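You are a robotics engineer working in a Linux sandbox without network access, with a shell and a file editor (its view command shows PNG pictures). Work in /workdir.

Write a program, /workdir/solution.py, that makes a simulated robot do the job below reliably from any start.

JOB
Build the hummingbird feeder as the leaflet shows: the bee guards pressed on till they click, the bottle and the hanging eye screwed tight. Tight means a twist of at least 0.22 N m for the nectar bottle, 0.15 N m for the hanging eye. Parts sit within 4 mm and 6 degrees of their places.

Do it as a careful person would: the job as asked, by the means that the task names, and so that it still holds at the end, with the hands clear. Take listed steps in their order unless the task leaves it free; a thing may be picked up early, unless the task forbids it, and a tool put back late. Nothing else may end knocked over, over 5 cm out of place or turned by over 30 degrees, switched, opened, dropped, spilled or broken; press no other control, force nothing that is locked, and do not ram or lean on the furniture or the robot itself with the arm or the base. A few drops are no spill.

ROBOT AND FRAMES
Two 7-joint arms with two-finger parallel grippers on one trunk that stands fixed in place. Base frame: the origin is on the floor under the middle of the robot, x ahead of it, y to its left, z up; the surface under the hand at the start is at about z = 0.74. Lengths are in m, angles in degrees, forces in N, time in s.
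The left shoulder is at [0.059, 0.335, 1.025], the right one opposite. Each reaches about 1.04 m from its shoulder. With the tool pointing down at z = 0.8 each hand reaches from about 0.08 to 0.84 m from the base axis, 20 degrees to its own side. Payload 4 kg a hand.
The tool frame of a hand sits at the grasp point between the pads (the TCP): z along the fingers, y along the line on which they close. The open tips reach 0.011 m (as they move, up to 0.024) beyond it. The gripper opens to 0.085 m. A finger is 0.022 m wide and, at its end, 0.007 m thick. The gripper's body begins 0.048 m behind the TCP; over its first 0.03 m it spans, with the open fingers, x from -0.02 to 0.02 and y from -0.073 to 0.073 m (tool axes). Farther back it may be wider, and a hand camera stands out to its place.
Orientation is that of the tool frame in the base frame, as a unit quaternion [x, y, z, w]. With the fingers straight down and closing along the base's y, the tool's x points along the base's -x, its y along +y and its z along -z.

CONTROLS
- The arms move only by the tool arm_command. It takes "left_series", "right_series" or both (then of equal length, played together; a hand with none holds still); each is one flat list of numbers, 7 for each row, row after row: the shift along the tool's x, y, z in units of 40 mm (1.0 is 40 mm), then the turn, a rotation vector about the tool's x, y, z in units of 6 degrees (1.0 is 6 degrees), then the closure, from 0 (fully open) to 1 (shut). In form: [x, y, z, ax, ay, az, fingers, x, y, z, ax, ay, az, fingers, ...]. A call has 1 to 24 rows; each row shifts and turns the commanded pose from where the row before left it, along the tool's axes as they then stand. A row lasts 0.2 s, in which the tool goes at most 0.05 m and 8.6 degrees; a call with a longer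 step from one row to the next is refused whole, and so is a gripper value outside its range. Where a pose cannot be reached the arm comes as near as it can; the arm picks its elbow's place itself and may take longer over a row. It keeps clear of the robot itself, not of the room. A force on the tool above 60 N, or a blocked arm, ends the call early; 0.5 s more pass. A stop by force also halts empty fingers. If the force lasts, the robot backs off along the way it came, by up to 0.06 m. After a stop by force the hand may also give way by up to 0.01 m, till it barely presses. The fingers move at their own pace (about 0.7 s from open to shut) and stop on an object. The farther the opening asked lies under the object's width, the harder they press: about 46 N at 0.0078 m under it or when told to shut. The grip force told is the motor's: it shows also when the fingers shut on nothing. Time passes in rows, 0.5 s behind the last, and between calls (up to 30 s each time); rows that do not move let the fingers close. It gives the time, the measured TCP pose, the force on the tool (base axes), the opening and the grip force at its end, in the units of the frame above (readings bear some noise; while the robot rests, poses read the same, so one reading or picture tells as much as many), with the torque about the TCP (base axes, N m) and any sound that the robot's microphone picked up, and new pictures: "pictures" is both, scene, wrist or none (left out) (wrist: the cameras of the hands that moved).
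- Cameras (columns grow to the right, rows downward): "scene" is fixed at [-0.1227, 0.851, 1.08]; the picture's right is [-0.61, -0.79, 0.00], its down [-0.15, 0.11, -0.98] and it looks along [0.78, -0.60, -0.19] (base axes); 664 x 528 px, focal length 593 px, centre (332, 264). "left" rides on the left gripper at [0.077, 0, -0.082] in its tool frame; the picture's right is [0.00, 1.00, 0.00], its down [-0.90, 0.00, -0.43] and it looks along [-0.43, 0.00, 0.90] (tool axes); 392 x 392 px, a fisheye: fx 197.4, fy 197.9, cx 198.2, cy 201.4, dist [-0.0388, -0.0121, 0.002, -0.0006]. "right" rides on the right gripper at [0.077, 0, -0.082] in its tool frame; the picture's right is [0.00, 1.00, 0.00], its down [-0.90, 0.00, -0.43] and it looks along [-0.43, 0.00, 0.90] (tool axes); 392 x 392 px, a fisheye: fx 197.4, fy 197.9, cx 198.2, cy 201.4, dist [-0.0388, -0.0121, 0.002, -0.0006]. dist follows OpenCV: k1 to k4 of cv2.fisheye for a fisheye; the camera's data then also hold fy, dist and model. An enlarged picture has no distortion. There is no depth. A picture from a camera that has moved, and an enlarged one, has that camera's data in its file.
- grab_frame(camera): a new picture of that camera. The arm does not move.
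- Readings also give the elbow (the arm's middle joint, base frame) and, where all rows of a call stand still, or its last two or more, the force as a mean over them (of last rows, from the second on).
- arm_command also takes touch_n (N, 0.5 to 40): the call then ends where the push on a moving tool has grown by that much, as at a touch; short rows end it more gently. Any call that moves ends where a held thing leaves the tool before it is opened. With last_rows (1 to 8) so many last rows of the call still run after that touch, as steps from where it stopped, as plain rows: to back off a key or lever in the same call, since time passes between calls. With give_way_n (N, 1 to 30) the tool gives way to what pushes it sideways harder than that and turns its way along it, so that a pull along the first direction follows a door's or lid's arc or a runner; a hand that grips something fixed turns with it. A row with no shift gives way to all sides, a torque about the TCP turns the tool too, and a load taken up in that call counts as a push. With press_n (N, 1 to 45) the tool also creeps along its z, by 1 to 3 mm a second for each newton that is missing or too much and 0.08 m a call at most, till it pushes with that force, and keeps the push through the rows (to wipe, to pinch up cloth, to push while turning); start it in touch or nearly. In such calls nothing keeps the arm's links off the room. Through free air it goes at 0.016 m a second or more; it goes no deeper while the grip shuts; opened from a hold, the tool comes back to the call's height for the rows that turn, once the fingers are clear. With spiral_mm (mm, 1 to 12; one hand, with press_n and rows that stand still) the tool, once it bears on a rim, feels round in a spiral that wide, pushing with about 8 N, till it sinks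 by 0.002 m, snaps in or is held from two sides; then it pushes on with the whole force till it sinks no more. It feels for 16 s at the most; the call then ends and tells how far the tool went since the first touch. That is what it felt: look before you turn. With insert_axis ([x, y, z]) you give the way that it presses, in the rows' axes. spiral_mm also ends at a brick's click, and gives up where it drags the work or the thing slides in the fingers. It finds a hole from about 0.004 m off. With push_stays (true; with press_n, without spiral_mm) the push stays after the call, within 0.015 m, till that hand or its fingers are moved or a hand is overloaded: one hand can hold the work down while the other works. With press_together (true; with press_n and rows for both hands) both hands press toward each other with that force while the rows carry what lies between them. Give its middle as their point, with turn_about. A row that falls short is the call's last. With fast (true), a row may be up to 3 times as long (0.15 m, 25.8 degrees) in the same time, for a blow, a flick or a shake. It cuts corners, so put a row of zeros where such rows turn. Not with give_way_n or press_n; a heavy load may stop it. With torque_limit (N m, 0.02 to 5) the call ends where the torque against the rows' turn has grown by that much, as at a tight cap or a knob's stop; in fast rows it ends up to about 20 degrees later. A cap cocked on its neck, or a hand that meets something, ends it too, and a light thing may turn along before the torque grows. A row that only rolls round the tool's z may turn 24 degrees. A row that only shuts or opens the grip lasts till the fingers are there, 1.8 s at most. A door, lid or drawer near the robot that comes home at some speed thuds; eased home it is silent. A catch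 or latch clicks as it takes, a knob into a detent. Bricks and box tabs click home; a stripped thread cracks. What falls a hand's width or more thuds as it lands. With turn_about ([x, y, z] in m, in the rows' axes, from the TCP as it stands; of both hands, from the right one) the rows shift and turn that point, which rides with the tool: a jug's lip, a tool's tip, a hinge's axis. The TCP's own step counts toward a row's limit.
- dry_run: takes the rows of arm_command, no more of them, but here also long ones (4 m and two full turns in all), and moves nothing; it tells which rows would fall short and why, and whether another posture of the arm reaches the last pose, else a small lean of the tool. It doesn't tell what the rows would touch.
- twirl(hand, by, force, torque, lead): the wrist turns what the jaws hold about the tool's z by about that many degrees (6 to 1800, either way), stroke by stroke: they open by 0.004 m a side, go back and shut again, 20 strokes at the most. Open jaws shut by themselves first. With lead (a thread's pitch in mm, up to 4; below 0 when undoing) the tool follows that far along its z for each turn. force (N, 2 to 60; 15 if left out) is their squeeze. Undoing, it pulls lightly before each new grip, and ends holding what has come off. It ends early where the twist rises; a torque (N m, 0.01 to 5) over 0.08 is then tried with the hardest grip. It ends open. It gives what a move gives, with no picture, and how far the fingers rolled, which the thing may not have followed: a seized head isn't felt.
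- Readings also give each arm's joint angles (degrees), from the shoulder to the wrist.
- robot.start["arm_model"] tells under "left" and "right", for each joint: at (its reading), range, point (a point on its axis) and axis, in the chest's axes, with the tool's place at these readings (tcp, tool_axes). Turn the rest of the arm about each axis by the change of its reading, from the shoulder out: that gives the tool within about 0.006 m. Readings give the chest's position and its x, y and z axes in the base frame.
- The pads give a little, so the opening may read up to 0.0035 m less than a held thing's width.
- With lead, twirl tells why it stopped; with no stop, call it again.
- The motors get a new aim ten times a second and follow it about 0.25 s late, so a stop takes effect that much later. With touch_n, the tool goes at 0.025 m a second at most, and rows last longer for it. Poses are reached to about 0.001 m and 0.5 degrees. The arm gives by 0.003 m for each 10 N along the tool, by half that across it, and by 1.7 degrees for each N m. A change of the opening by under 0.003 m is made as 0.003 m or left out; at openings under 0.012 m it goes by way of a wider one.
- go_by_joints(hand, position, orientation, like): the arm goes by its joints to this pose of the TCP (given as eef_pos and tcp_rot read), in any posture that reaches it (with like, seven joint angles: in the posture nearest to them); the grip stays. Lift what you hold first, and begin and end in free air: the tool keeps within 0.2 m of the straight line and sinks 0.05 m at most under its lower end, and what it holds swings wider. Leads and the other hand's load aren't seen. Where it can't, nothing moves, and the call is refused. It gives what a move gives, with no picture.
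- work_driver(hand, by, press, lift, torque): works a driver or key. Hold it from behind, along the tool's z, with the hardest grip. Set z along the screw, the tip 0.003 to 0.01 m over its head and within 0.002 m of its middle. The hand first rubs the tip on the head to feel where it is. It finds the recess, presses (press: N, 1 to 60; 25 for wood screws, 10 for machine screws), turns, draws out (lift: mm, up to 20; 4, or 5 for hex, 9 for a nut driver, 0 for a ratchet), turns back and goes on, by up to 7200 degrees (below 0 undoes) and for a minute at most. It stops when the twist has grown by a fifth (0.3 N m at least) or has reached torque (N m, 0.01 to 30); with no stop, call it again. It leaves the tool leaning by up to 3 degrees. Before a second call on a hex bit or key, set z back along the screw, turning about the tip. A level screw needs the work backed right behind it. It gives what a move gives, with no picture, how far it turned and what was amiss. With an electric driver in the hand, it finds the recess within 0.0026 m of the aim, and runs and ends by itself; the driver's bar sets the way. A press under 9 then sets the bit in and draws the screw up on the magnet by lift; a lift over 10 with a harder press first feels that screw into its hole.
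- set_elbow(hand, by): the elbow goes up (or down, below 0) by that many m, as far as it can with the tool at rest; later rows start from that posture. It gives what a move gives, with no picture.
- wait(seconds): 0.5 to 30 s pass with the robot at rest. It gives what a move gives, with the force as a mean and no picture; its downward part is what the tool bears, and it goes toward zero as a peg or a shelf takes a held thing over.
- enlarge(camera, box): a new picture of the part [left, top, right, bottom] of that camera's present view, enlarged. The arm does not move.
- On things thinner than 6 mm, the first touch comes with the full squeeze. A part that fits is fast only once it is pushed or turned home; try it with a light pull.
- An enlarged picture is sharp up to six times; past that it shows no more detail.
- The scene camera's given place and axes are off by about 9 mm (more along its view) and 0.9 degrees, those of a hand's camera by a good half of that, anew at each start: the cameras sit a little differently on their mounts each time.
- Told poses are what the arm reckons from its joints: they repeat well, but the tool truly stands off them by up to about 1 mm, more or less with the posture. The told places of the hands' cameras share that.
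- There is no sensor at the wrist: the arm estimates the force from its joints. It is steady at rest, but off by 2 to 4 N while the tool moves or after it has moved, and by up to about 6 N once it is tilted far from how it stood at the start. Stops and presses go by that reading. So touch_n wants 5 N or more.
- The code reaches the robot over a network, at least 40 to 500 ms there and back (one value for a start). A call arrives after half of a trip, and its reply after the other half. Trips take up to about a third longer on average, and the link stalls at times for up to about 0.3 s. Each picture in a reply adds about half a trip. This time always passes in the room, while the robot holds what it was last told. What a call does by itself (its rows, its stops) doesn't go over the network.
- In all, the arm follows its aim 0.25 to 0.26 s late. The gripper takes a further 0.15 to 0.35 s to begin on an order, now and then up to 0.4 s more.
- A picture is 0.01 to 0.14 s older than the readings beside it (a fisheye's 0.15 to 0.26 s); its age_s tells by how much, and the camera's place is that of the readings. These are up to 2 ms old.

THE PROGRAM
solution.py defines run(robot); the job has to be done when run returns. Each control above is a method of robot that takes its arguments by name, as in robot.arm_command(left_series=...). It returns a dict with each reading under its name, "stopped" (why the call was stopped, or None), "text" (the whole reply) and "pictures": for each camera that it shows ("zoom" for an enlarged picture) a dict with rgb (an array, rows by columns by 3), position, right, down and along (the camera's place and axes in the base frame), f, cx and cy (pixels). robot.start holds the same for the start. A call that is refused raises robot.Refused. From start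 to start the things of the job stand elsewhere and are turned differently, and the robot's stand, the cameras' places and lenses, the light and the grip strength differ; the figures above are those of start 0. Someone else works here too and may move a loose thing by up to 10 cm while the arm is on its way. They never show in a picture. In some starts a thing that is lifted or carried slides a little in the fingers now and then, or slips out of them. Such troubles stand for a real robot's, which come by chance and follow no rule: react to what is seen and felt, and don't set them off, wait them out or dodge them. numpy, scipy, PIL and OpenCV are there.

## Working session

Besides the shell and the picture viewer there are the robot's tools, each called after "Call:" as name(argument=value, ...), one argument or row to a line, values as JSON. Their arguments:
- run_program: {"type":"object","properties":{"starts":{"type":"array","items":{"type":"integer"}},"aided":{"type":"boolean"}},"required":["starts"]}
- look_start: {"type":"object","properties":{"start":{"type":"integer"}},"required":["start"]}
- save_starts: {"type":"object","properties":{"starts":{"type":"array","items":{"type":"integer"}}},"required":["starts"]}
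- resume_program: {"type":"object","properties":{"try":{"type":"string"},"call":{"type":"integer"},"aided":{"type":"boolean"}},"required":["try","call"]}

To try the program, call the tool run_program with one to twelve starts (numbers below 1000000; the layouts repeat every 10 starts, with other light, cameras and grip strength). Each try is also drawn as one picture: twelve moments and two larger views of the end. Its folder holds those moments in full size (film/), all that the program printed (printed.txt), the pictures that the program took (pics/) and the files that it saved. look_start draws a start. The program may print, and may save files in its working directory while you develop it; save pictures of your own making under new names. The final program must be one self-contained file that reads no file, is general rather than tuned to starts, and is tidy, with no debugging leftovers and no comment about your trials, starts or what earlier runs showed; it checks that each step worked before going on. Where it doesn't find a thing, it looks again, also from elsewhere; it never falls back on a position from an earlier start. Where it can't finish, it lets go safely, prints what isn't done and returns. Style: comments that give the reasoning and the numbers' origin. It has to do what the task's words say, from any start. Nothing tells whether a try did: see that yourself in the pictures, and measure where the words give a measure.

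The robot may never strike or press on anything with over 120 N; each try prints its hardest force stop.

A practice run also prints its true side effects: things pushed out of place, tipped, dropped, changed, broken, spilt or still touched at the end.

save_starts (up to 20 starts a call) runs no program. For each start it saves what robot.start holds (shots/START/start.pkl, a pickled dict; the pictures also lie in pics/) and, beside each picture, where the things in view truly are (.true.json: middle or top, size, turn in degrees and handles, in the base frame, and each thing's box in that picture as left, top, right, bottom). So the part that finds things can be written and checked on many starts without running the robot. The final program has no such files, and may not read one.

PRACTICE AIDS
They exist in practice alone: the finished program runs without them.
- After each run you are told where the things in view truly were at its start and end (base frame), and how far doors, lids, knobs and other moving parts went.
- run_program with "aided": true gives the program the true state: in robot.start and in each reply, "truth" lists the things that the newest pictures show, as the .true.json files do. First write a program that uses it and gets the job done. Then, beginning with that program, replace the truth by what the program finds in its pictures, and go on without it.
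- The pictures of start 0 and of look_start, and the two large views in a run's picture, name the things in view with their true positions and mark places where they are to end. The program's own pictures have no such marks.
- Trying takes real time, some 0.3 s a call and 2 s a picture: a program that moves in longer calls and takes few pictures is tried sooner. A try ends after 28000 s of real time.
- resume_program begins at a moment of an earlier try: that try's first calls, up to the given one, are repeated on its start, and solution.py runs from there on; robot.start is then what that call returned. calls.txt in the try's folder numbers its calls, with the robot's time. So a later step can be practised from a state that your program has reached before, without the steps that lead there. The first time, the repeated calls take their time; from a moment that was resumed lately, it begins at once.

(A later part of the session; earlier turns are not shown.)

View /tmp/m1.png

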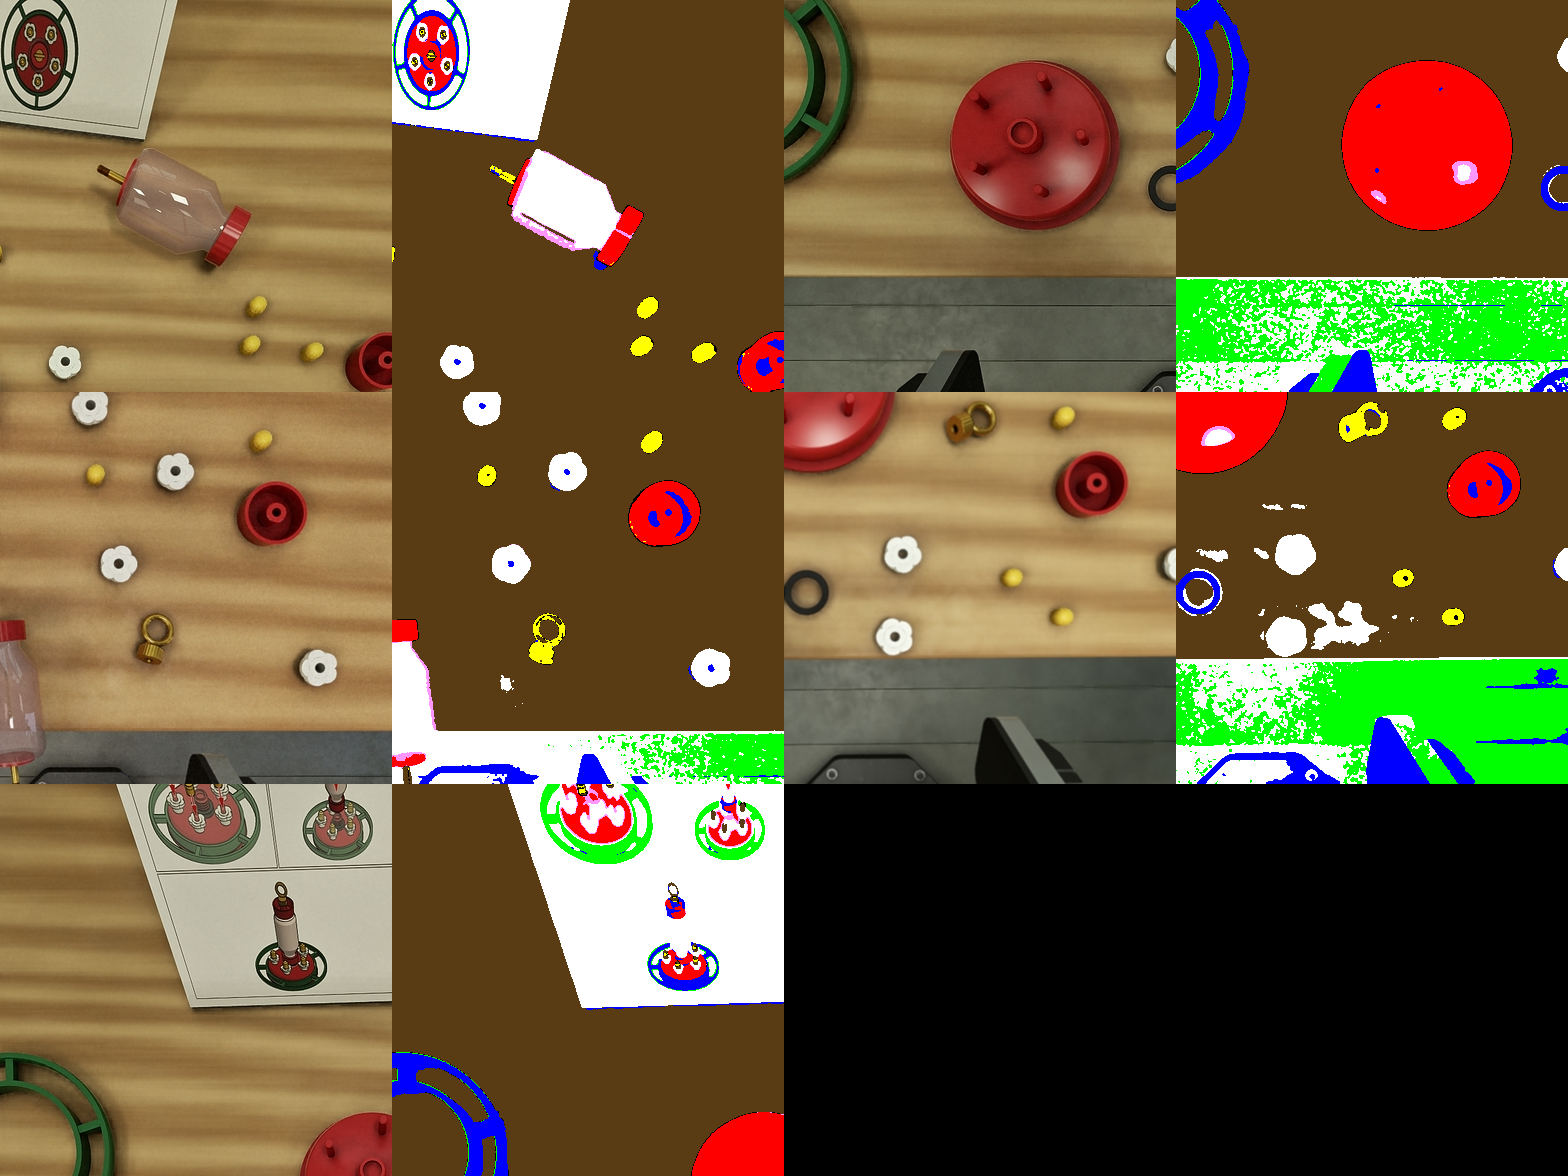

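```bash
cd /workdir && ls -la . src dev && cat src/1_base.py src/2_shapes.py
```

```text
.:
total 64
drwxr-xr-x  8 agent agent  4096 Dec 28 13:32 .
drwxr-xr-x 22 root  root   4096 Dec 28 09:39 ..
drwxr-xr-x  2 agent agent  4096 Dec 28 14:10 dev
-rw-r--r--  1 agent agent   702 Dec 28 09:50 mont.py
drwxr-xr-x  2 agent agent  4096 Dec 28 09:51 pics
drwxr-xr-x 41 agent agent  4096 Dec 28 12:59 runs
drwxr-xr-x 22 agent agent  4096 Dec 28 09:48 shots
-rw-r--r--  1 agent agent 24265 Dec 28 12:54 solution.py
drwxr-xr-x  2 agent agent  4096 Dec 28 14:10 src
drwxr-xr-x  3 agent agent  4096 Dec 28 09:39 start0
-rw-r--r--  1 agent agent   260 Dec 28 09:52 truth.py

dev:
total 124
drwxr-xr-x 2 agent agent 4096 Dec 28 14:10 .
drwxr-xr-x 8 agent agent 4096 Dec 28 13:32 ..
-rw-r--r-- 1 agent agent 7938 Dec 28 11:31 core0.py
-rw-r--r-- 1 agent agent  490 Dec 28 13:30 data.py
-rw-r--r-- 1 agent agent 4709 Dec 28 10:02 exp1.py
-rw-r--r-- 1 agent agent 3364 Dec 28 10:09 exp2.py
-rw-r--r-- 1 agent agent 1259 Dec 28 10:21 exp3.py
-rw-r--r-- 1 agent agent 1412 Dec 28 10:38 exp4.py
-rw-r--r-- 1 agent agent  927 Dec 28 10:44 exp5.py
-rw-r--r-- 1 agent agent 4632 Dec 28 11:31 exp6.py
-rw-r--r-- 1 agent agent 5846 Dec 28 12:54 exp7.py
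-rw-r--r-- 1 agent agent 3854 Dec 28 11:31 explib.py
-rw-r--r-- 1 agent agent 2230 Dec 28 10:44 explib2.py
-rw-r--r-- 1 agent agent 4397 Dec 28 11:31 explib3.py
-rw-r--r-- 1 agent agent  589 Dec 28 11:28 lg.py
-rw-r--r-- 1 agent agent  946 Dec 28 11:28 lg2.py
-rw-r--r-- 1 agent agent 1561 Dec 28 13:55 mounts2.pkl
-rw-r--r-- 1 agent agent 2559 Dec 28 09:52 probe1.py
-rw-r--r-- 1 agent agent  532 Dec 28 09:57 probe2.py
-rw-r--r-- 1 agent agent 2752 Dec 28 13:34 shapefit.py
-rw-r--r-- 1 agent agent 1030 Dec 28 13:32 t_cal.py
-rw-r--r-- 1 agent agent 1309 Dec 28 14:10 t_det.py
-rw-r--r-- 1 agent agent 1484 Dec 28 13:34 t_fl.py
-rw-r--r-- 1 agent agent 3092 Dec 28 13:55 t_sh.py
-rw-r--r-- 1 agent agent 2156 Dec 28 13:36 t_sh2.py
-rw-r--r-- 1 agent agent 1334 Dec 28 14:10 vt.py

src:
total 48
drwxr-xr-x 2 agent agent  4096 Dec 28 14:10 .
drwxr-xr-x 8 agent agent  4096 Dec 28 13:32 ..
-rw-r--r-- 1 agent agent  3294 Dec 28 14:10 1_base.py
-rw-r--r-- 1 agent agent  5805 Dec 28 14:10 2_shapes.py
-rw-r--r-- 1 agent agent 15168 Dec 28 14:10 3_vision.py
-rw-r--r-- 1 agent agent 10989 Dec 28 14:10 4_room.py
"""Builds the hummingbird feeder in the leaflet's order.

The hand cameras find each part by its colour and fit its outline to it. The
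part in the fingers and the place it goes to are measured in the same picture,
and every step is checked by eye or by feel before the next one begins.
Lengths are in m and angles in degrees, unless marked as mm.
"""
from dataclasses import dataclass, field
from functools import cached_property, lru_cache

import cv2
import numpy as np
from scipy.spatial.transform import Rotation

MM = 1e-3
UP = np.array([0.0, 0.0, 1.0])
FLAT = np.array([1.0, 1.0, 0.0])


class Trouble(Exception):
    """A step did not go as planned; the job looks again and retries it."""


# ---------------------------------------------------------------- geometry

def spin(vector):
    """Rotation matrix of a rotation vector in degrees."""
    return cv2.Rodrigues(np.radians(np.asarray(vector, float)))[0]


def turn_of(R):
    """Rotation vector of a rotation matrix, in degrees."""
    return np.degrees(Rotation.from_matrix(R).as_rotvec())


def level(azimuth):
    """The level unit vector with that azimuth."""
    return np.array([np.cos(np.radians(azimuth)), np.sin(np.radians(azimuth)), 0.0])


def azimuth(vector):
    return np.degrees(np.arctan2(vector[1], vector[0]))


def nearest(angle, to, period=360):
    """The angle plus that multiple of the period which brings it nearest to another."""
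    return to + (angle - to + period / 2) % period - period / 2


def aim(side, tilt=0):
    """Tool axes with the camera towards the azimuth side and the fingers tilted that way from straight down."""
    return spin(UP * side) @ spin((0, -tilt, 0)) @ np.diag([1.0, -1.0, -1.0])


def swing(start, end):
    """The smallest rotation that takes one direction into another, as a rotation vector."""
    pivot = np.cross(start, end)
    sine = np.linalg.norm(pivot)
    return pivot * np.degrees(np.arctan2(sine, start @ end)) / max(sine, 1e-9)


def apart(a, b):
    """Distance as seen from above."""
    return float(np.hypot(a[0] - b[0], a[1] - b[1]))


def ramp(value, low, high):
    return np.clip((value - low) / (high - low), 0, 1)


@dataclass
class Pose:
    p: np.ndarray
    R: np.ndarray = field(default_factory=lambda: np.eye(3))

    def __matmul__(self, other):
        return Pose(self.p + self.R @ other.p, self.R @ other.R)

    def __add__(self, shift):
        return Pose(self.p + shift, self.R)

    def __call__(self, points):
        return np.asarray(points) @ self.R.T + self.p

    def inverse(self):
        return Pose(-self.R.T @ self.p, self.R.T)

    def nudged(self, step):
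        """Shifted by step[:3] and turned about its own origin by step[3:6], both in base axes."""
        return Pose(self.p + step[:3], spin(step[3:6]) @ self.R)

    def turned(self, vector, about):
        """Turned by that rotation vector about a point, both in the base frame."""
        return Pose(about + spin(vector) @ (self.p - about), spin(vector) @ self.R)

    @property
    def axis(self):
        return self.R[:, 2]

    @property
    def lean(self):
        """Angle between its z and the vertical."""
        return float(np.degrees(np.arccos(np.clip(self.R[2, 2], -1, 1))))

    @property
    def yaw(self):
        return azimuth(self.R[:, 0])


# ------------------------------------------------------------------ shapes
# Sizes in mm, measured on close pictures of the parts. A part's frame has its
# origin in the middle of its foot and z along its axis, as it sits on the feeder.

def lathe(profile, at=(0, 0), sides=24):
    """Corners of a convex turned solid; the profile holds (radius, height) pairs."""
    angles = np.arange(sides) * 2 * np.pi / sides
    return np.array([[at[0] + r * np.cos(a), at[1] + r * np.sin(a), z]
                     for r, z in profile for a in angles]) * MM


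def hoop(section, sides=32):
    """A ring with that cross-section, cut into convex wedges."""
    rims = lathe(section, sides=sides).reshape(len(section), sides, 3)
    return [np.vstack([rims[:, k - 1], rims[:, k]]) for k in range(sides)]


def box(xs, ys, zs):
    return np.array([[x, y, z] for x in xs for y in ys for z in zs]) * MM


def tube(radius, middle, height):
    """Cross-section of a round tube, for hoop()."""
    return [(middle + radius * np.cos(a), height + radius * np.sin(a)) for a in np.arange(12) * np.pi / 6]


def fives(radius):
    """Five places on a circle, the first one on the x axis."""
    return [radius * level(72 * k)[:2] for k in range(5)]


@dataclass
class Shape:
    solids: dict                                  # colour -> convex solids of that colour
    creases: list = field(default_factory=list)   # (x, y, z, radius): rims that show only by their shading
    period: float = 0                             # it looks the same after this turn; 0 if it is round

    @cached_property
    def pieces(self):
        return [solid for solids in self.solids.values() for solid in solids]

    @cached_property
    def corners(self):
        return np.vstack(self.pieces)

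    @cached_property
    def middle(self):
        return UP * self.corners[:, 2].max() / 2 if self.solids else UP * self.creases[0][2] * MM

    @cached_property
    def radius(self):
        return float(np.linalg.norm(self.corners - self.middle, axis=1).max())

    def resting(self, middle, floor, lean=0, yaw=0):
        """Its pose on a floor of that height, with its middle over that point and its axis leaning towards the yaw."""
        R = spin(UP * yaw) @ spin((0, lean, 0))
        return Pose((middle - R @ self.middle) * FLAT + UP * (floor - (self.corners @ R[2]).min()), R)


def moved(solid, vector, at=(0, 0, 0)):
    return Pose(np.array(at) * MM, spin(vector))(solid)


TABLE = 0.74
POST_CIRCLE, POST_TOP = 0.046, 0.054
FLANGE, DECK, DECK_RADIUS, NECK_TOP = 0.008, 0.030, 0.066, 0.050
BOTTLE_SEAT, CAP_TOP, STUD_TOP = 0.036, 0.151, 0.181   # all heights over the table

POST = Shape({}, [(0, 0, 54, 3.0), (0, 0, 52.7, 3.9)])
NECK = Shape({}, [(0, 0, 50, 10.9), (0, 0, 50, 8.2)])
BASE = Shape({'red': [lathe([(72, 0), (73.9, 4), (73.9, 8)], sides=64), lathe([(13, 30), (13, 50)]),
                      lathe([(66, 8), (66, 26), (65, 29), (62, 30)], sides=64)]
              + [lathe([(4, 30), (4, 54)], at, 12) for at in fives(46)]},
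             [(*at, 54, 3.0) for at in fives(46)] + NECK.creases, 72)
RING = Shape({'green': [lathe([(72.7, 0), (72.7, 14)], sides=48)] + hoop(tube(3.8, 97.8, 8), 40)
              + [moved(box((70, 97), (-4, 4), (4, 10)), UP * 72 * k) for k in range(5)]}, period=72)
GASKET = Shape({'black': hoop([(13.8, 0), (19.9, 0), (19.9, 6), (13.8, 6)])})
FLOWER = Shape({'white': [lathe([(9.6, 0), (9.6, 10)]), lathe([(15.4, 10.2), (12, 14)], sides=40)]
                + [lathe([(8.7, 11.15), (8.7, 14)], at) for at in fives(7.57)]}, [(0, 0, 14, 4.4)], 72)
GUARD = Shape({'yellow': [lathe([(7.6, 0), (7.6, 10.3), (7.1, 12), (4.3, 14), (1.5, 15)])]})
STUD = Shape({'yellow': [lathe([(3, 135), (3, 144), (2.4, 145)], sides=16)]})
COLLAR = lathe([(22, 0), (22, 15.8)])
BOTTLE = Shape({'red': [COLLAR],
                'clear': [COLLAR, lathe([(12.7, 15.8), (29, 43.6), (29, 107.6), (27, 112), (20.5, 115)], sides=32)],
                'yellow': [lathe([(3, 115), (3, 145)], sides=12)]})
MOAT = Shape({'red': [lathe([(25, 0), (26.8, 20)], sides=40)]}, [(0, 0, 20, 23.65), (0, 0, 20, 7.95), (0, 0, 20, 3.6)])
EYE = Shape({'yellow': [lathe([(10.6, 0), (10.6, 9.3), (3, 14.6)])]
             + [moved(wedge, (0, 90, 0), (0, 0, 28)) for wedge in hoop(tube(2.6, 12.35, 0), 24)]}, period=180)


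def fingertip(opening):
    """How far the tips stand beyond the TCP; the fingers swing on links 57 mm long."""
    return np.sqrt(0.05715 ** 2 - (min(opening, 0.086) / 2 - 0.0049) ** 2) - 0.0326


def hand_boxes(opening):
    """The fingers, their links and the palm at that opening, as (x, y, z) ranges in mm in the tool's frame."""
    y, z = opening / 2 / MM, fingertip(opening) / MM
    finger = [((-11, 11), (y + 0.5, y + 7.5), (z - 38, z)),
              ((-13.5, 13.5), (y + 7, y + 14), (z - 40, z - 13)),
              ((-19.5, 19.5), (y + 2, y + 31), (-50, z - 38))]
    wide = 64 + y / 4.7
    return (finger + [(xs, (-ys[1], -ys[0]), zs) for xs, ys, zs in finger]
            + [((-20, 20), (-wide, wide), (-95, -48)), ((-37, 37), (-43, 43), (-145, -78))])


# Out of the camera's sight: the camera with its bracket, the plug opposite, and the wrist.
WRIST_BOXES = [((55, 99), (-22, 22), (-110, -66)), ((-66, -30), (-25, 25), (-140, -85)),
               ((30, 87), (-45, 45), (-185, -110)), ((-48, 48), (-48, 48), (-340, -145))]


@lru_cache
def hand_points(opening_mm):
    """Points about 8 mm apart on the surface of the hand and wrist, in the tool's frame."""
    clouds = []
    for ranges in hand_boxes(opening_mm * MM) + WRIST_BOXES:
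        grid = np.stack(np.meshgrid(*[np.linspace(a, b, 2 + int((b - a) / 9)) for a, b in ranges]), -1).reshape(-1, 3)
        clouds.append(grid[np.any((grid == grid.min(axis=0)) | (grid == grid.max(axis=0)), axis=1)])
    return np.vstack(clouds) * MM
```

```bash
cd /workdir && cat src/3_vision.py src/4_room.py
```

```text
# ------------------------------------------------------------------ vision

class View:
    """One picture of a hand camera, with the camera's corrected place."""

    def __init__(self, picture, tool, opening, mount):
        self.picture, self.tool, self.opening = picture, tool, opening
        self.size = np.array(picture['rgb'].shape[1::-1])
        self.focal = np.array([picture['f'], picture.get('fy', picture['f'])])
        self.middle = np.array([picture['cx'], picture['cy']])
        self.lens = picture['dist'] if picture.get('model') == 'fisheye' else None
        self.mount(mount)
        self.smooth = cv2.GaussianBlur(picture['rgb'].astype(np.float32), (0, 0), 0.8)
        # Ratios of the channels hardly change in the hand's shadow. The 4 keeps noise in the dark small.
        log = np.log(self.smooth + 4)
        self.redness = log[..., 0] - log[..., 1]
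        self.yellowness = log[..., 1] - log[..., 2]
        self.tints = {}

    def mount(self, error):
        """Corrects the told place of the camera by a shift and a turn in the tool's axes."""
        told = np.array([self.picture[name] for name in ('right', 'down', 'along')])
        self.eye = self.picture['position'] + self.tool.R @ error[:3]
        self.axes = told @ spin(self.tool.R @ error[3:]).T

    @cached_property
    def hidden(self):
        """Mask of what the hand covers, and of the dark corners round a fisheye picture."""
        mask = self.paint([box(*ranges) for ranges in hand_boxes(self.opening)], self.tool, 1)
        if self.lens is not None:
            columns, rows = np.meshgrid(*map(np.arange, self.size))
            mask[np.hypot(columns - self.middle[0], rows - self.middle[1]) > 1.03 * self.focal[0]] = 1
        return mask

    def project(self, points):
        d = (np.asarray(points) - self.eye) @ self.axes.T
        if self.lens is None:
            return d[..., :2] / np.maximum(d[..., 2:], 0.005) * self.focal + self.middle
        side = np.linalg.norm(d[..., :2], axis=-1, keepdims=True) + 1e-12
        angle = np.arctan2(side, d[..., 2:])
        bent = angle * np.polyval([*self.lens[::-1], 1], angle ** 2)
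        return d[..., :2] / side * bent * self.focal + self.middle

    def meet(self, pixel, height):
        """Where the ray through that pixel reaches that height."""
        flat = (np.asarray(pixel, float) - self.middle) / self.focal
        if self.lens is not None:
            flat = cv2.fisheye.undistortPoints(flat.reshape(1, 1, 2), np.eye(3), np.array(self.lens))[0, 0]
        ray = flat @ self.axes[:2] + self.axes[2]
        return self.eye + ray * (height - self.eye[2]) / min(ray[2], -1e-3)

    def scale(self, point):
        """Pixels per metre at that point."""
        step = self.project([point, point + self.axes[0] * MM, point + self.axes[1] * MM])
        return float(np.linalg.norm(step[1:] - step[0], axis=1).mean() / MM)

    def tint(self, colour):
        """How well each pixel fits that colour: about 0 on wood, about 1 on the part."""
        if colour not in self.tints:
            # (redness, yellowness): wood (0.21, 0.48), white (0.05, 0.1), red (over 0.8, 0.05),
            # yellow and brass (0.3, over 1), green (under -0.2, 0.4), the bottle's wall (0.3, 0.15).
            a, b, rgb = self.redness, self.yellowness, self.smooth
            tint = {
                'red': lambda: (a - 0.4 * b - 0.15) / 0.5,
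                'yellow': lambda: (b + 1.5 * np.minimum(a, 0) - 0.58) / 0.5,
                'green': lambda: (0.15 - a) / 0.35,
                'white': lambda: (0.44 - np.hypot(a - 0.05, b - 0.08)) / 0.3 * ramp(rgb[..., 2], 25, 45),
                'black': lambda: np.log(100 / (rgb[..., 0] + 8)) / 0.7,
                'clear': lambda: (0.42 - b) / 0.2,
                'wood': lambda: (0.24 - np.hypot(a - 0.22, (b - 0.52) * 0.8)) / 0.1,
                'shade': lambda: np.log(rgb @ [0.5, 1, 1] + 50) / 0.1,
            }[colour]().astype(np.float32)
            self.tints[colour] = tint if colour in ('shade', 'black') else np.clip(tint, -0.2, 1.6)
        return self.tints[colour]

    def patches(self, colour):
        """Masks of the connected patches that are clearly of that colour."""
        a, b = self.redness, self.yellowness
        mask = {
            'red': lambda: self.tint('red') > 0.7,
            'yellow': lambda: self.tint('yellow') > 0.5,
            'green': lambda: a < -0.16,
            'white': lambda: (self.tint('white') > 0.85) & (a < 0.15) & (self.smooth[..., 0] > 60),
            'black': lambda: (self.tint('black') > 0.6) & (np.abs(a) < 0.25) & (b < 0.36),
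            'clear': lambda: (b < 0.3) & (a > 0.14) & (a < 0.7),
        }[colour]() & (self.hidden == 0)
        mask = mask.astype(np.uint8)
        if colour == 'clear':   # the blurred rim of every red thing has this colour too
            mask = cv2.morphologyEx(mask, cv2.MORPH_OPEN, np.ones((4, 4), np.uint8))
        count, labels, stats, _ = cv2.connectedComponentsWithStats(cv2.dilate(mask, np.ones((3, 3), np.uint8)))
        return [(labels == k) & (mask > 0) for k in range(1, count) if stats[k, cv2.CC_STAT_AREA] >= 45]

    def paint(self, solids, pose, grow=0):
        """Mask of the solids at that pose, grown by so many pixels."""
        mask = np.zeros(self.size[::-1], np.uint8)
        for solid in solids:
            hull = cv2.convexHull(np.clip(self.project(pose(solid)) * 16, -1e5, 1e5).astype(np.int32))
            cv2.fillConvexPoly(mask, hull, 1, shift=4)
        return cv2.dilate(mask, np.ones((2 * grow + 1,) * 2, np.uint8)) if grow else mask

    def hide(self, shape, pose):
        """Leaves a part in the fingers out of all later searches in this picture."""
        own = np.any([self.tint(colour) > 0.3 for colour in shape.solids], axis=0)
        self.hidden |= cv2.dilate(self.paint(shape.pieces, pose, 3) & own, np.ones((5, 5), np.uint8))

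    def sees(self, pixels):
        """Whether these pixels lie in the picture and are not hidden by the hand."""
        inside = np.all((pixels > 2) & (pixels < self.size - 3), axis=-1)
        return inside & (pick(self.hidden, pixels) == 0)


def pick(image, pixels):
    """The image's values at the nearest pixels."""
    column = np.clip(np.rint(pixels[..., 0]).astype(int), 0, image.shape[1] - 1)
    row = np.clip(np.rint(pixels[..., 1]).astype(int), 0, image.shape[0] - 1)
    return image[row, column]


@dataclass
class Contour:
    colour: str
    points: np.ndarray     # in the part's frame
    pixels: np.ndarray
    normals: np.ndarray    # in the picture, pointing out of the part

    def __getitem__(self, keep):
        return Contour(self.colour, self.points[keep], self.pixels[keep], self.normals[keep])


def outline(view, shape, pose, spacing=4.0):
    """The visible silhouette of each colour of the shape, and its creases, as points about so many pixels apart."""
    groups = [(colour, solids, True) for colour, solids in shape.solids.items()]
    if shape.creases:
        groups.append(('shade', [lathe([(r, z)], (x, y), 32) for x, y, z, r in shape.creases], False))
    contours = []
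    for colour, solids, merge in groups:
        ends = []
        for solid in solids:
            order = cv2.convexHull(view.project(pose(solid)).astype(np.float32), returnPoints=False)[:, 0]
            ends.append(np.stack([solid[order], solid[np.roll(order, -1)]], axis=1))
        ends = np.concatenate(ends)
        sides = np.diff(view.project(pose(ends)), axis=1)[:, 0]
        length = np.clip(np.linalg.norm(sides, axis=1), 1e-6, 500)
        run = np.cumsum(length)
        along = np.arange(spacing / 2, run[-1], spacing)
        side = np.searchsorted(run, along)
        share = ((run[side] - along) / length[side])[:, None]
        points = ends[side, 0] * share + ends[side, 1] * (1 - share)
        normals = sides[side, ::-1] * [1, -1] / length[side, None]
        contour = Contour(colour, points, view.project(pose(points)), normals)
        keep = view.sees(contour.pixels)
        if merge and len(solids) > 1:
            keep &= pick(view.paint(solids, pose), contour.pixels + 1.6 * normals) == 0
        if keep.any():
            contours.append(contour[keep])
    return contours


def drop(view, contour, pixels, gap):
    """How clearly the contour's colour ends at these pixels, from 0 to 1; a crease counts either way round."""
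    tint, step = view.tint(contour.colour), gap * contour.normals[:, None]
    change = pick(tint, pixels - step) - pick(tint, pixels + step)
    return np.clip(np.abs(change) if contour.colour == 'shade' else change, 0, 1)


def slide(view, contours, reach):
    """The shift in the picture, up to so many pixels, at which the contours fit best, and how well."""
    every = max(1, sum(len(c.pixels) for c in contours) // 150)
    thin = [c[::every] for c in contours]
    shift = np.zeros(2)
    while True:   # from coarse to fine
        gap = max(1.2, reach / 10)
        steps = np.arange(-int(reach / gap), int(reach / gap) + 1) * gap
        shifts = np.stack(np.meshgrid(steps, steps), axis=-1).reshape(-1, 2)
        score = np.concatenate([drop(view, c, c.pixels[:, None] + shift + shifts, max(gap, 1.5)) for c in thin]).mean(0)
        best = np.argmax(score - 0.02 * np.linalg.norm(shifts, axis=1) / max(reach, 1))
        shift, reach = shift + shifts[best], 2 * gap
        if gap < 1.6:
            return shift, score[best]


def find_edges(view, contour, reach):
    """For each contour point: how far along its normal the nearest clear edge lies, and how clear it is."""
    steps = np.arange(-np.ceil(reach) - 2, np.ceil(reach) + 3)
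    where = (contour.pixels[:, None] + steps[:, None] * contour.normals[:, None]).astype(np.float32)
    profile = cv2.remap(view.tint(contour.colour), where[..., 0], where[..., 1], cv2.INTER_LINEAR,
                        borderMode=cv2.BORDER_REPLICATE)
    fall, steps = profile[:, :-2] - profile[:, 2:], steps[1:-1]
    if contour.colour == 'shade':
        fall = np.abs(fall)
    peak = (fall[:, 1:-1] >= fall[:, :-2]) & (fall[:, 1:-1] >= fall[:, 2:])
    merit = peak * np.sqrt(np.maximum(fall[:, 1:-1], 0)) * np.exp(-0.5 * (steps[1:-1] / reach) ** 2)
    best = 1 + np.argmax(merit, axis=1)
    left, top, right = (fall[np.arange(len(fall)), best + k] for k in (-1, 0, 1))
    offset = steps[best] + np.clip(0.5 * (right - left) / np.maximum(2 * top - left - right, 1e-3), -1, 1)
    return offset, ramp(top, 0.12, 0.45) * (top >= np.maximum(left, right))


@dataclass
class Edges:
    """Edges found in one view, with the points of the shape that they belong to."""
    view: View
    points: np.ndarray
    pixels: np.ndarray
    normals: np.ndarray
    weight: np.ndarray

    def miss(self, pose):
        """Pixels by which each edge lies outside the shape at that pose."""
        return np.sum((self.pixels - self.view.project(pose(self.points))) * self.normals, axis=1)


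def gather(view, contours, found):
    """Joins the contours with the (offset, weight) found for each."""
    return Edges(view, np.concatenate([c.points for c in contours]),
                 np.concatenate([c.pixels + offset[:, None] * c.normals for c, (offset, _) in zip(contours, found)]),
                 np.concatenate([c.normals for c in contours]), np.concatenate([weight for _, weight in found]))


def settle(miss, weight, spread, start, tolerance):
    """Robust least squares: the values near zero, within their spreads, for which miss(values) is least.

    Neighbouring edge points err together, so all of them count as 25 readings good to half a pixel.
    """
    values, free = np.array(start, float), np.flatnonzero(spread)
    base = miss(values)
    slopes = np.stack([(miss(values + 0.01 * spread * (np.arange(len(spread)) == k)) - base) / 0.01
                       for k in free], axis=1)
    change = np.zeros(len(free))
    for round_ in range(5):
        left = base + slopes @ change
        trust = weight / (1 + (left / (tolerance * (3 if round_ < 2 else 1))) ** 2) ** 2 * 100 / len(weight)
        change = np.linalg.solve(slopes.T @ (slopes * trust[:, None]) + np.eye(len(free)),
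                                 -slopes.T @ (base * trust) - values[free] / spread[free])
    values[free] += change * spread[free]
    return values


@dataclass
class Fit:
    pose: Pose
    support: float = 0.0   # share of the visible outline on which an edge was found
    seen: int = 0          # points of the outline that are in view
    edges: Edges = None


def fit(view, shape, guess, reach, turns=(0,), spread=None):
    """Fits the shape to the picture, up to reach from the guess and trying these turns about the vertical.

    spread tells how freely it may shift and turn (base axes). By default it keeps its height and lean.
    """
    if spread is None:
        spread = [0.02, 0.02, 0, 0, 0, 15 if shape.period or guess.lean > 20 else 0]
    spread = np.append(spread, 0.7)   # last: pixels by which blur fattens the whole outline
    scale = view.scale(guess(shape.middle))
    tried = []
    for turn in turns:
        pose = guess.turned(UP * turn, guess(shape.middle))
        contours = outline(view, shape, pose, 6.0)
        if contours:
            tried.append((*slide(view, contours, reach * scale), pose, contours))
    if not tried:
        return Fit(guess)
    shift, _, start, contours = max(tried, key=lambda entry: entry[1])
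    edges = gather(view, contours, [(c.normals @ shift, np.ones(len(c.pixels))) for c in contours])
    values = np.zeros(7)
    # A part that may turn can be off by some degrees yet, which moves its far ends most.
    first = 2.5 + (0.07 * np.ptp(edges.pixels, axis=0).max() / 2 if spread[3:6].any() else 0)
    for search in (None, first, (first + 2) / 2, 2.0):
        if search:
            contours = outline(view, shape, start.nudged(values))
            if not contours:
                return Fit(guess)
            edges = gather(view, contours, [find_edges(view, c, search) for c in contours])
        values = settle(lambda v: edges.miss(start.nudged(v)) - v[6], edges.weight, spread, values,
                        search / 2 if search else 100)
    pose = start.nudged(values)
    close = np.abs(edges.miss(pose) - values[6]) < max(1.2, 0.35 * MM * scale)
    return Fit(pose, float(np.mean(close * edges.weight)), len(close), edges)


def calibrate(sightings, pose, mount):
    """The camera's mount error and the part's pose that explain the edges in all views of one upright part."""
    # The mounts are off by some 5 mm and half a degree; the part stands on the table.
    spread = np.array([0.006] * 3 + [0.7] * 3 + [0.02, 0.02, 0, 0, 0, 10, 0.7])

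    def miss(values):
        for edges in sightings:
            edges.view.mount(values[:6])
        return np.concatenate([edges.miss(pose.nudged(values[6:12])) - values[12] for edges in sightings])

    weight = np.concatenate([edges.weight for edges in sightings]) * len(sightings)
    values = np.append(mount, np.zeros(7))
    for tolerance in (100, 3, 1):
        values = settle(miss, weight, spread, values, tolerance)
    return values[:6], pose.nudged(values[6:12]), float(np.median(np.abs(miss(values))))


# ------------------------------------------------------ parts on the table

@dataclass(frozen=True)
class Grip:
    """One way to hold a part, in mm."""
    at: float           # height on the part's axis at which the pads bear
    depth: float        # how far under that point their lowest corner goes
    width: float        # the opening on the part
    wide: float         # the opening that goes round it
    tight: float        # the opening asked to hold it
    aside: float = 0    # a ring is taken by its wall, this far from its axis
    first: float = 0    # the camera stands at this angle to the part's x ...
    step: float = 15    # ... plus a multiple of this
    tilts: tuple = (28, 36, 20, 10, 0)   # best first: at 28 the camera looks straight down on the part's place


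@dataclass(eq=False)
class Kind:
    name: str
    shape: Shape
    colour: str         # the patch of colour by which it is found
    count: int
    leans: tuple        # the leans at which it comes to rest, the likeliest first
    upright: Grip = None
    lying: Grip = None


# Hollow plastic and rubber are squeezed by 2 to 3 mm, solid parts as hard as the hand can.
BASE_KIND = Kind('feeder base', BASE, 'red', 1, (0,), Grip(45, 6, 26, 40, 0, tilts=(10, 20, 0, 28)))
RING_KIND = Kind('perch ring', RING, 'green', 1, (0,), Grip(8, 5, 7.6, 22, 0, 97.8, 18, 36, (0, 10, 20, 28)))
GASKET_KIND = Kind('gasket', GASKET, 'black', 1, (0,), Grip(4.5, 3.3, 11.6, 20, 8, 13.9, tilts=(0, 10, 20)))
FLOWER_KIND = Kind('flower', FLOWER, 'white', 5, (0, 180, 60), Grip(12, 8, 31, 45, 28, 0, 18, 36),
                   Grip(12, 8, 31, 45, 28))
GUARD_KIND = Kind('bee guard', GUARD, 'yellow', 5, (0, 90, 155), Grip(9, 6.3, 15.2, 30, 0), Grip(11, 6.5, 15.2, 30, 0))
BOTTLE_KIND = Kind('nectar bottle', BOTTLE, 'clear', 1, (90, 0), Grip(100, 10, 58, 78, 0, tilts=(0,)),
                   Grip(80, 17, 58, 80, 0))
MOAT_KIND = Kind('ant moat', MOAT, 'red', 1, (0, 180, 85), Grip(15, 10, 53, 70, 50), Grip(13, 10, 53, 70, 50))
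EYE_KIND = Kind('hanging eye', EYE, 'yellow', 1, (105, 0), Grip(28, 10, 5.2, 24, 0, 0, 90, 180, (0,)),
                Grip(28, 4.8, 29.9, 48, 26))
KINDS = [BOTTLE_KIND, BASE_KIND, RING_KIND, MOAT_KIND, EYE_KIND, GUARD_KIND, FLOWER_KIND, GASKET_KIND]


@dataclass(eq=False)
class Part:
    kind: Kind
    pose: Pose
    sharpness: float = 0   # pixels per metre in the picture that gave its pose
    seat: Pose = None      # its pose on the base, once it is mounted

    @property
    def middle(self):
        return self.pose(self.kind.shape.middle)

    @property
    def points(self):
        return self.pose(self.kind.shape.corners)


def identify(view, kind, pixel, floor, reach):
    """Fits that kind of part round that pixel, in whichever of its resting poses suits best."""
    shape, best = kind.shape, Fit(None)
    for lean in kind.leans:
        middle = view.meet(pixel, shape.resting(UP, floor, lean)(shape.middle)[2])
        if lean % 180:
            turns = np.arange(0, 360, 15)
        else:
            turns = np.arange(-0.5, 0.5, 1 / 12) * shape.period if shape.period else (0,)
        found = fit(view, shape, shape.resting(middle, floor, lean), reach, turns)
        if found.support > best.support + 0.08:   # an unlikelier pose has to be clearly better
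            best = found
        if best.support > 0.75:
            break
    return best


class Room:
    """The table as the cameras saw it: its top, the leaflet and the parts."""
    CELL, CORNER, CELLS = 0.0025, np.array([0.25, -0.7]), np.array([380, 660])

    def __init__(self):
        self.parts = []
        self.wood = np.zeros(self.CELLS // 4, bool)
        self.paper = np.zeros(self.CELLS // 4, bool)
        self.top = np.zeros(self.CELLS, np.uint8)
        self.fixed = np.full(self.CELLS, TABLE, np.float32)

    def loose(self, kind=None):
        return [part for part in self.parts if part.seat is None and kind in (None, part.kind)]

    def one(self, kind):
        return next((part for part in self.parts if part.kind is kind), None)

    def cells(self, points):
        index = np.clip(((points[..., :2] - self.CORNER) / self.CELL).astype(int), 0, self.CELLS - 1)
        return index[..., 0], index[..., 1]

    def grid(self, every):
        """The middles of squares that many cells wide, on the table."""
        xs, ys = (self.CORNER[k] + self.CELL * every * (np.arange(self.CELLS[k] // every) + 0.5) for k in (0, 1))
        return np.stack(np.meshgrid(xs, ys, [TABLE], indexing='ij'), axis=-1)[:, :, 0]

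    def chart(self, view):
        """Adds a view from high up to the map of the table top and the leaflet."""
        pixels = view.project(self.grid(4))
        seen = view.sees(pixels)
        self.wood |= seen & (pick(view.tint('wood'), pixels) > 0.5)
        self.paper |= seen & (pick(view.tint('white'), pixels) > 0.7) & (pick(view.smooth[..., 1], pixels) > 100)
        solid = cv2.morphologyEx(self.wood.astype(np.uint8), cv2.MORPH_OPEN, np.ones((3, 3), np.uint8))
        top = np.zeros_like(solid)
        if solid.any():
            cv2.fillConvexPoly(top, cv2.convexHull(cv2.findNonZero(solid)), 1)
        # The leaflet is the one white thing wider than 9 cm. It stands 0.26 m high and leans back at 60 to 65 degrees.
        paper = cv2.morphologyEx((self.paper & ~self.wood).astype(np.uint8), cv2.MORPH_CLOSE, np.ones((3, 3), np.uint8))
        paper = np.maximum.accumulate(cv2.morphologyEx(paper & top, cv2.MORPH_OPEN, np.ones((3, 9), np.uint8)), axis=0)
        height = np.minimum(2.2 * 4 * self.CELL * np.cumsum(paper, axis=0), 0.28)
        self.fixed = (TABLE + np.kron(height, np.ones((4, 4)))).astype(np.float32)
        self.top = np.kron(top, np.ones((4, 4), np.uint8))

    def relief(self, margin, parts):
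        """Height of the leaflet and of these parts over each cell, spread sideways by the margin."""
        heights = self.fixed.copy()
        solids = [part.pose(solid) for part in parts for solid in part.kind.shape.pieces]
        for solid in sorted(solids, key=lambda corners: corners[:, 2].max()):
            hull = cv2.convexHull(((solid[:, 1::-1] - self.CORNER[::-1]) / self.CELL * 8 - 4).astype(np.int32))
            cv2.fillConvexPoly(heights, hull, float(solid[:, 2].max()), shift=3)
        width = 2 * int(round(margin / self.CELL)) + 1
        return cv2.dilate(heights, cv2.getStructuringElement(cv2.MORPH_ELLIPSE, (width, width)))

    def headroom(self, relief, points):
        """How far the points stay above the relief."""
        return float((points[:, 2] - relief[self.cells(points)]).min())

    def others(self, *parts):
        return [part for part in self.parts if part not in parts]

    def move_base(self, pose):
        self.one(BASE_KIND).pose = pose
        for part in self.parts:
            if part.seat is not None:
                part.pose = pose @ part.seat

    def notice(self, view, held=None):
        """Brings the list of loose parts up to date from that view."""
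        wood = view.tint('wood') > 0.5
        for part in self.loose():
            pixels = view.project(part.points)
            if part is not held and view.scale(part.middle) > 450 and view.sees(pixels).all():
                place = view.paint(part.kind.shape.pieces, part.pose) > 0
                if part.kind is not RING_KIND and wood[place].mean() > 0.88:
                    self.parts.remove(part)   # bare wood where it was
        for colour in dict.fromkeys(kind.colour for kind in KINDS):
            for patch in view.patches(colour):
                if not self.explains(view, patch, colour, held):
                    self.add(self.recognise(view, patch, colour, wood), held)

    def explains(self, view, patch, colour, held):
        """Whether a known part covers the patch, and another look at it would tell nothing new."""
        pixel = np.argwhere(patch).mean(axis=0)[::-1]
        for part in self.parts:
            scale, shape = view.scale(part.middle), part.kind.shape
            if np.linalg.norm(view.project(part.middle) - pixel) > 1.5 * shape.radius * scale:
                continue
            sharper = part.kind.colour == colour and part.seat is None and scale > 1.4 * part.sharpness
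            if (part is held or not sharper) and (colour in shape.solids or part.kind is BOTTLE_KIND):
                if view.paint(shape.pieces, part.pose, 1 + int(3 * MM * scale))[patch].mean() > 0.85:
                    return True
        return False

    def recognise(self, view, patch, colour, wood):
        """The part that shows as that patch, if any."""
        hull = cv2.convexHull(cv2.findNonZero(patch.astype(np.uint8)))
        filled = cv2.fillConvexPoly(np.zeros(patch.shape, np.uint8), hull, 1)
        pixel = np.argwhere(filled).mean(axis=0)[::-1]
        base, floor = self.one(BASE_KIND), TABLE
        if base and colour in ('white', 'yellow', 'black'):
            if apart(view.meet(pixel, TABLE + DECK + 0.006), base.pose.p) < DECK_RADIUS:
                floor += DECK
        place = view.meet(pixel, floor + 0.01)
        scale = view.scale(place)
        # Wood round the patch tells a part from its picture on the leaflet and from things on the floor.
        border = (cv2.dilate(filled, np.ones((11, 11), np.uint8)) > filled) & (view.hidden == 0)
        if floor == TABLE and (not border.any() or wood[border].mean() < 0.25 or self.fixed[self.cells(place)] > 0.8):
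            return None
        best, best_score = None, 0.33
        for kind in KINDS:
            # Under 14 pixels across, a guard cannot be told from the eye's nut.
            if kind.colour != colour or 2 * kind.shape.radius * scale < 14 or scale < 280:
                continue
            nominal = view.paint(kind.shape.pieces, kind.shape.resting(place, floor, kind.leans[0])).sum()
            if not 0.4 < filled.sum() / max(nominal, 1) < 2.6:
                continue
            found = identify(view, kind, pixel, floor, 0.3 * kind.shape.radius + 0.002)
            if found.pose and view.sees(view.project(found.pose(kind.shape.corners))).mean() > 0.7:
                score = found.support * view.paint(kind.shape.pieces, found.pose, 1)[patch].mean() ** 2
                if score > best_score:
                    best, best_score = Part(kind, found.pose, scale), score
        return best

    def add(self, new, held):
        """Enters a sighting, as the part that was known at that place if there is one."""
        if new is None:
            return
        for part in self.parts:
            here = apart(part.middle, new.middle) < 0.015 and abs(part.middle[2] - new.middle[2]) < 0.02
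            if part.kind is new.kind and (here or new.kind.count == 1):
                better = new.sharpness > 0.7 * part.sharpness or apart(part.middle, new.middle) > 0.008
                if better and part.seat is None and part is not held:
                    part.pose, part.sharpness = new.pose, new.sharpness
                return
        self.parts.append(new)
```

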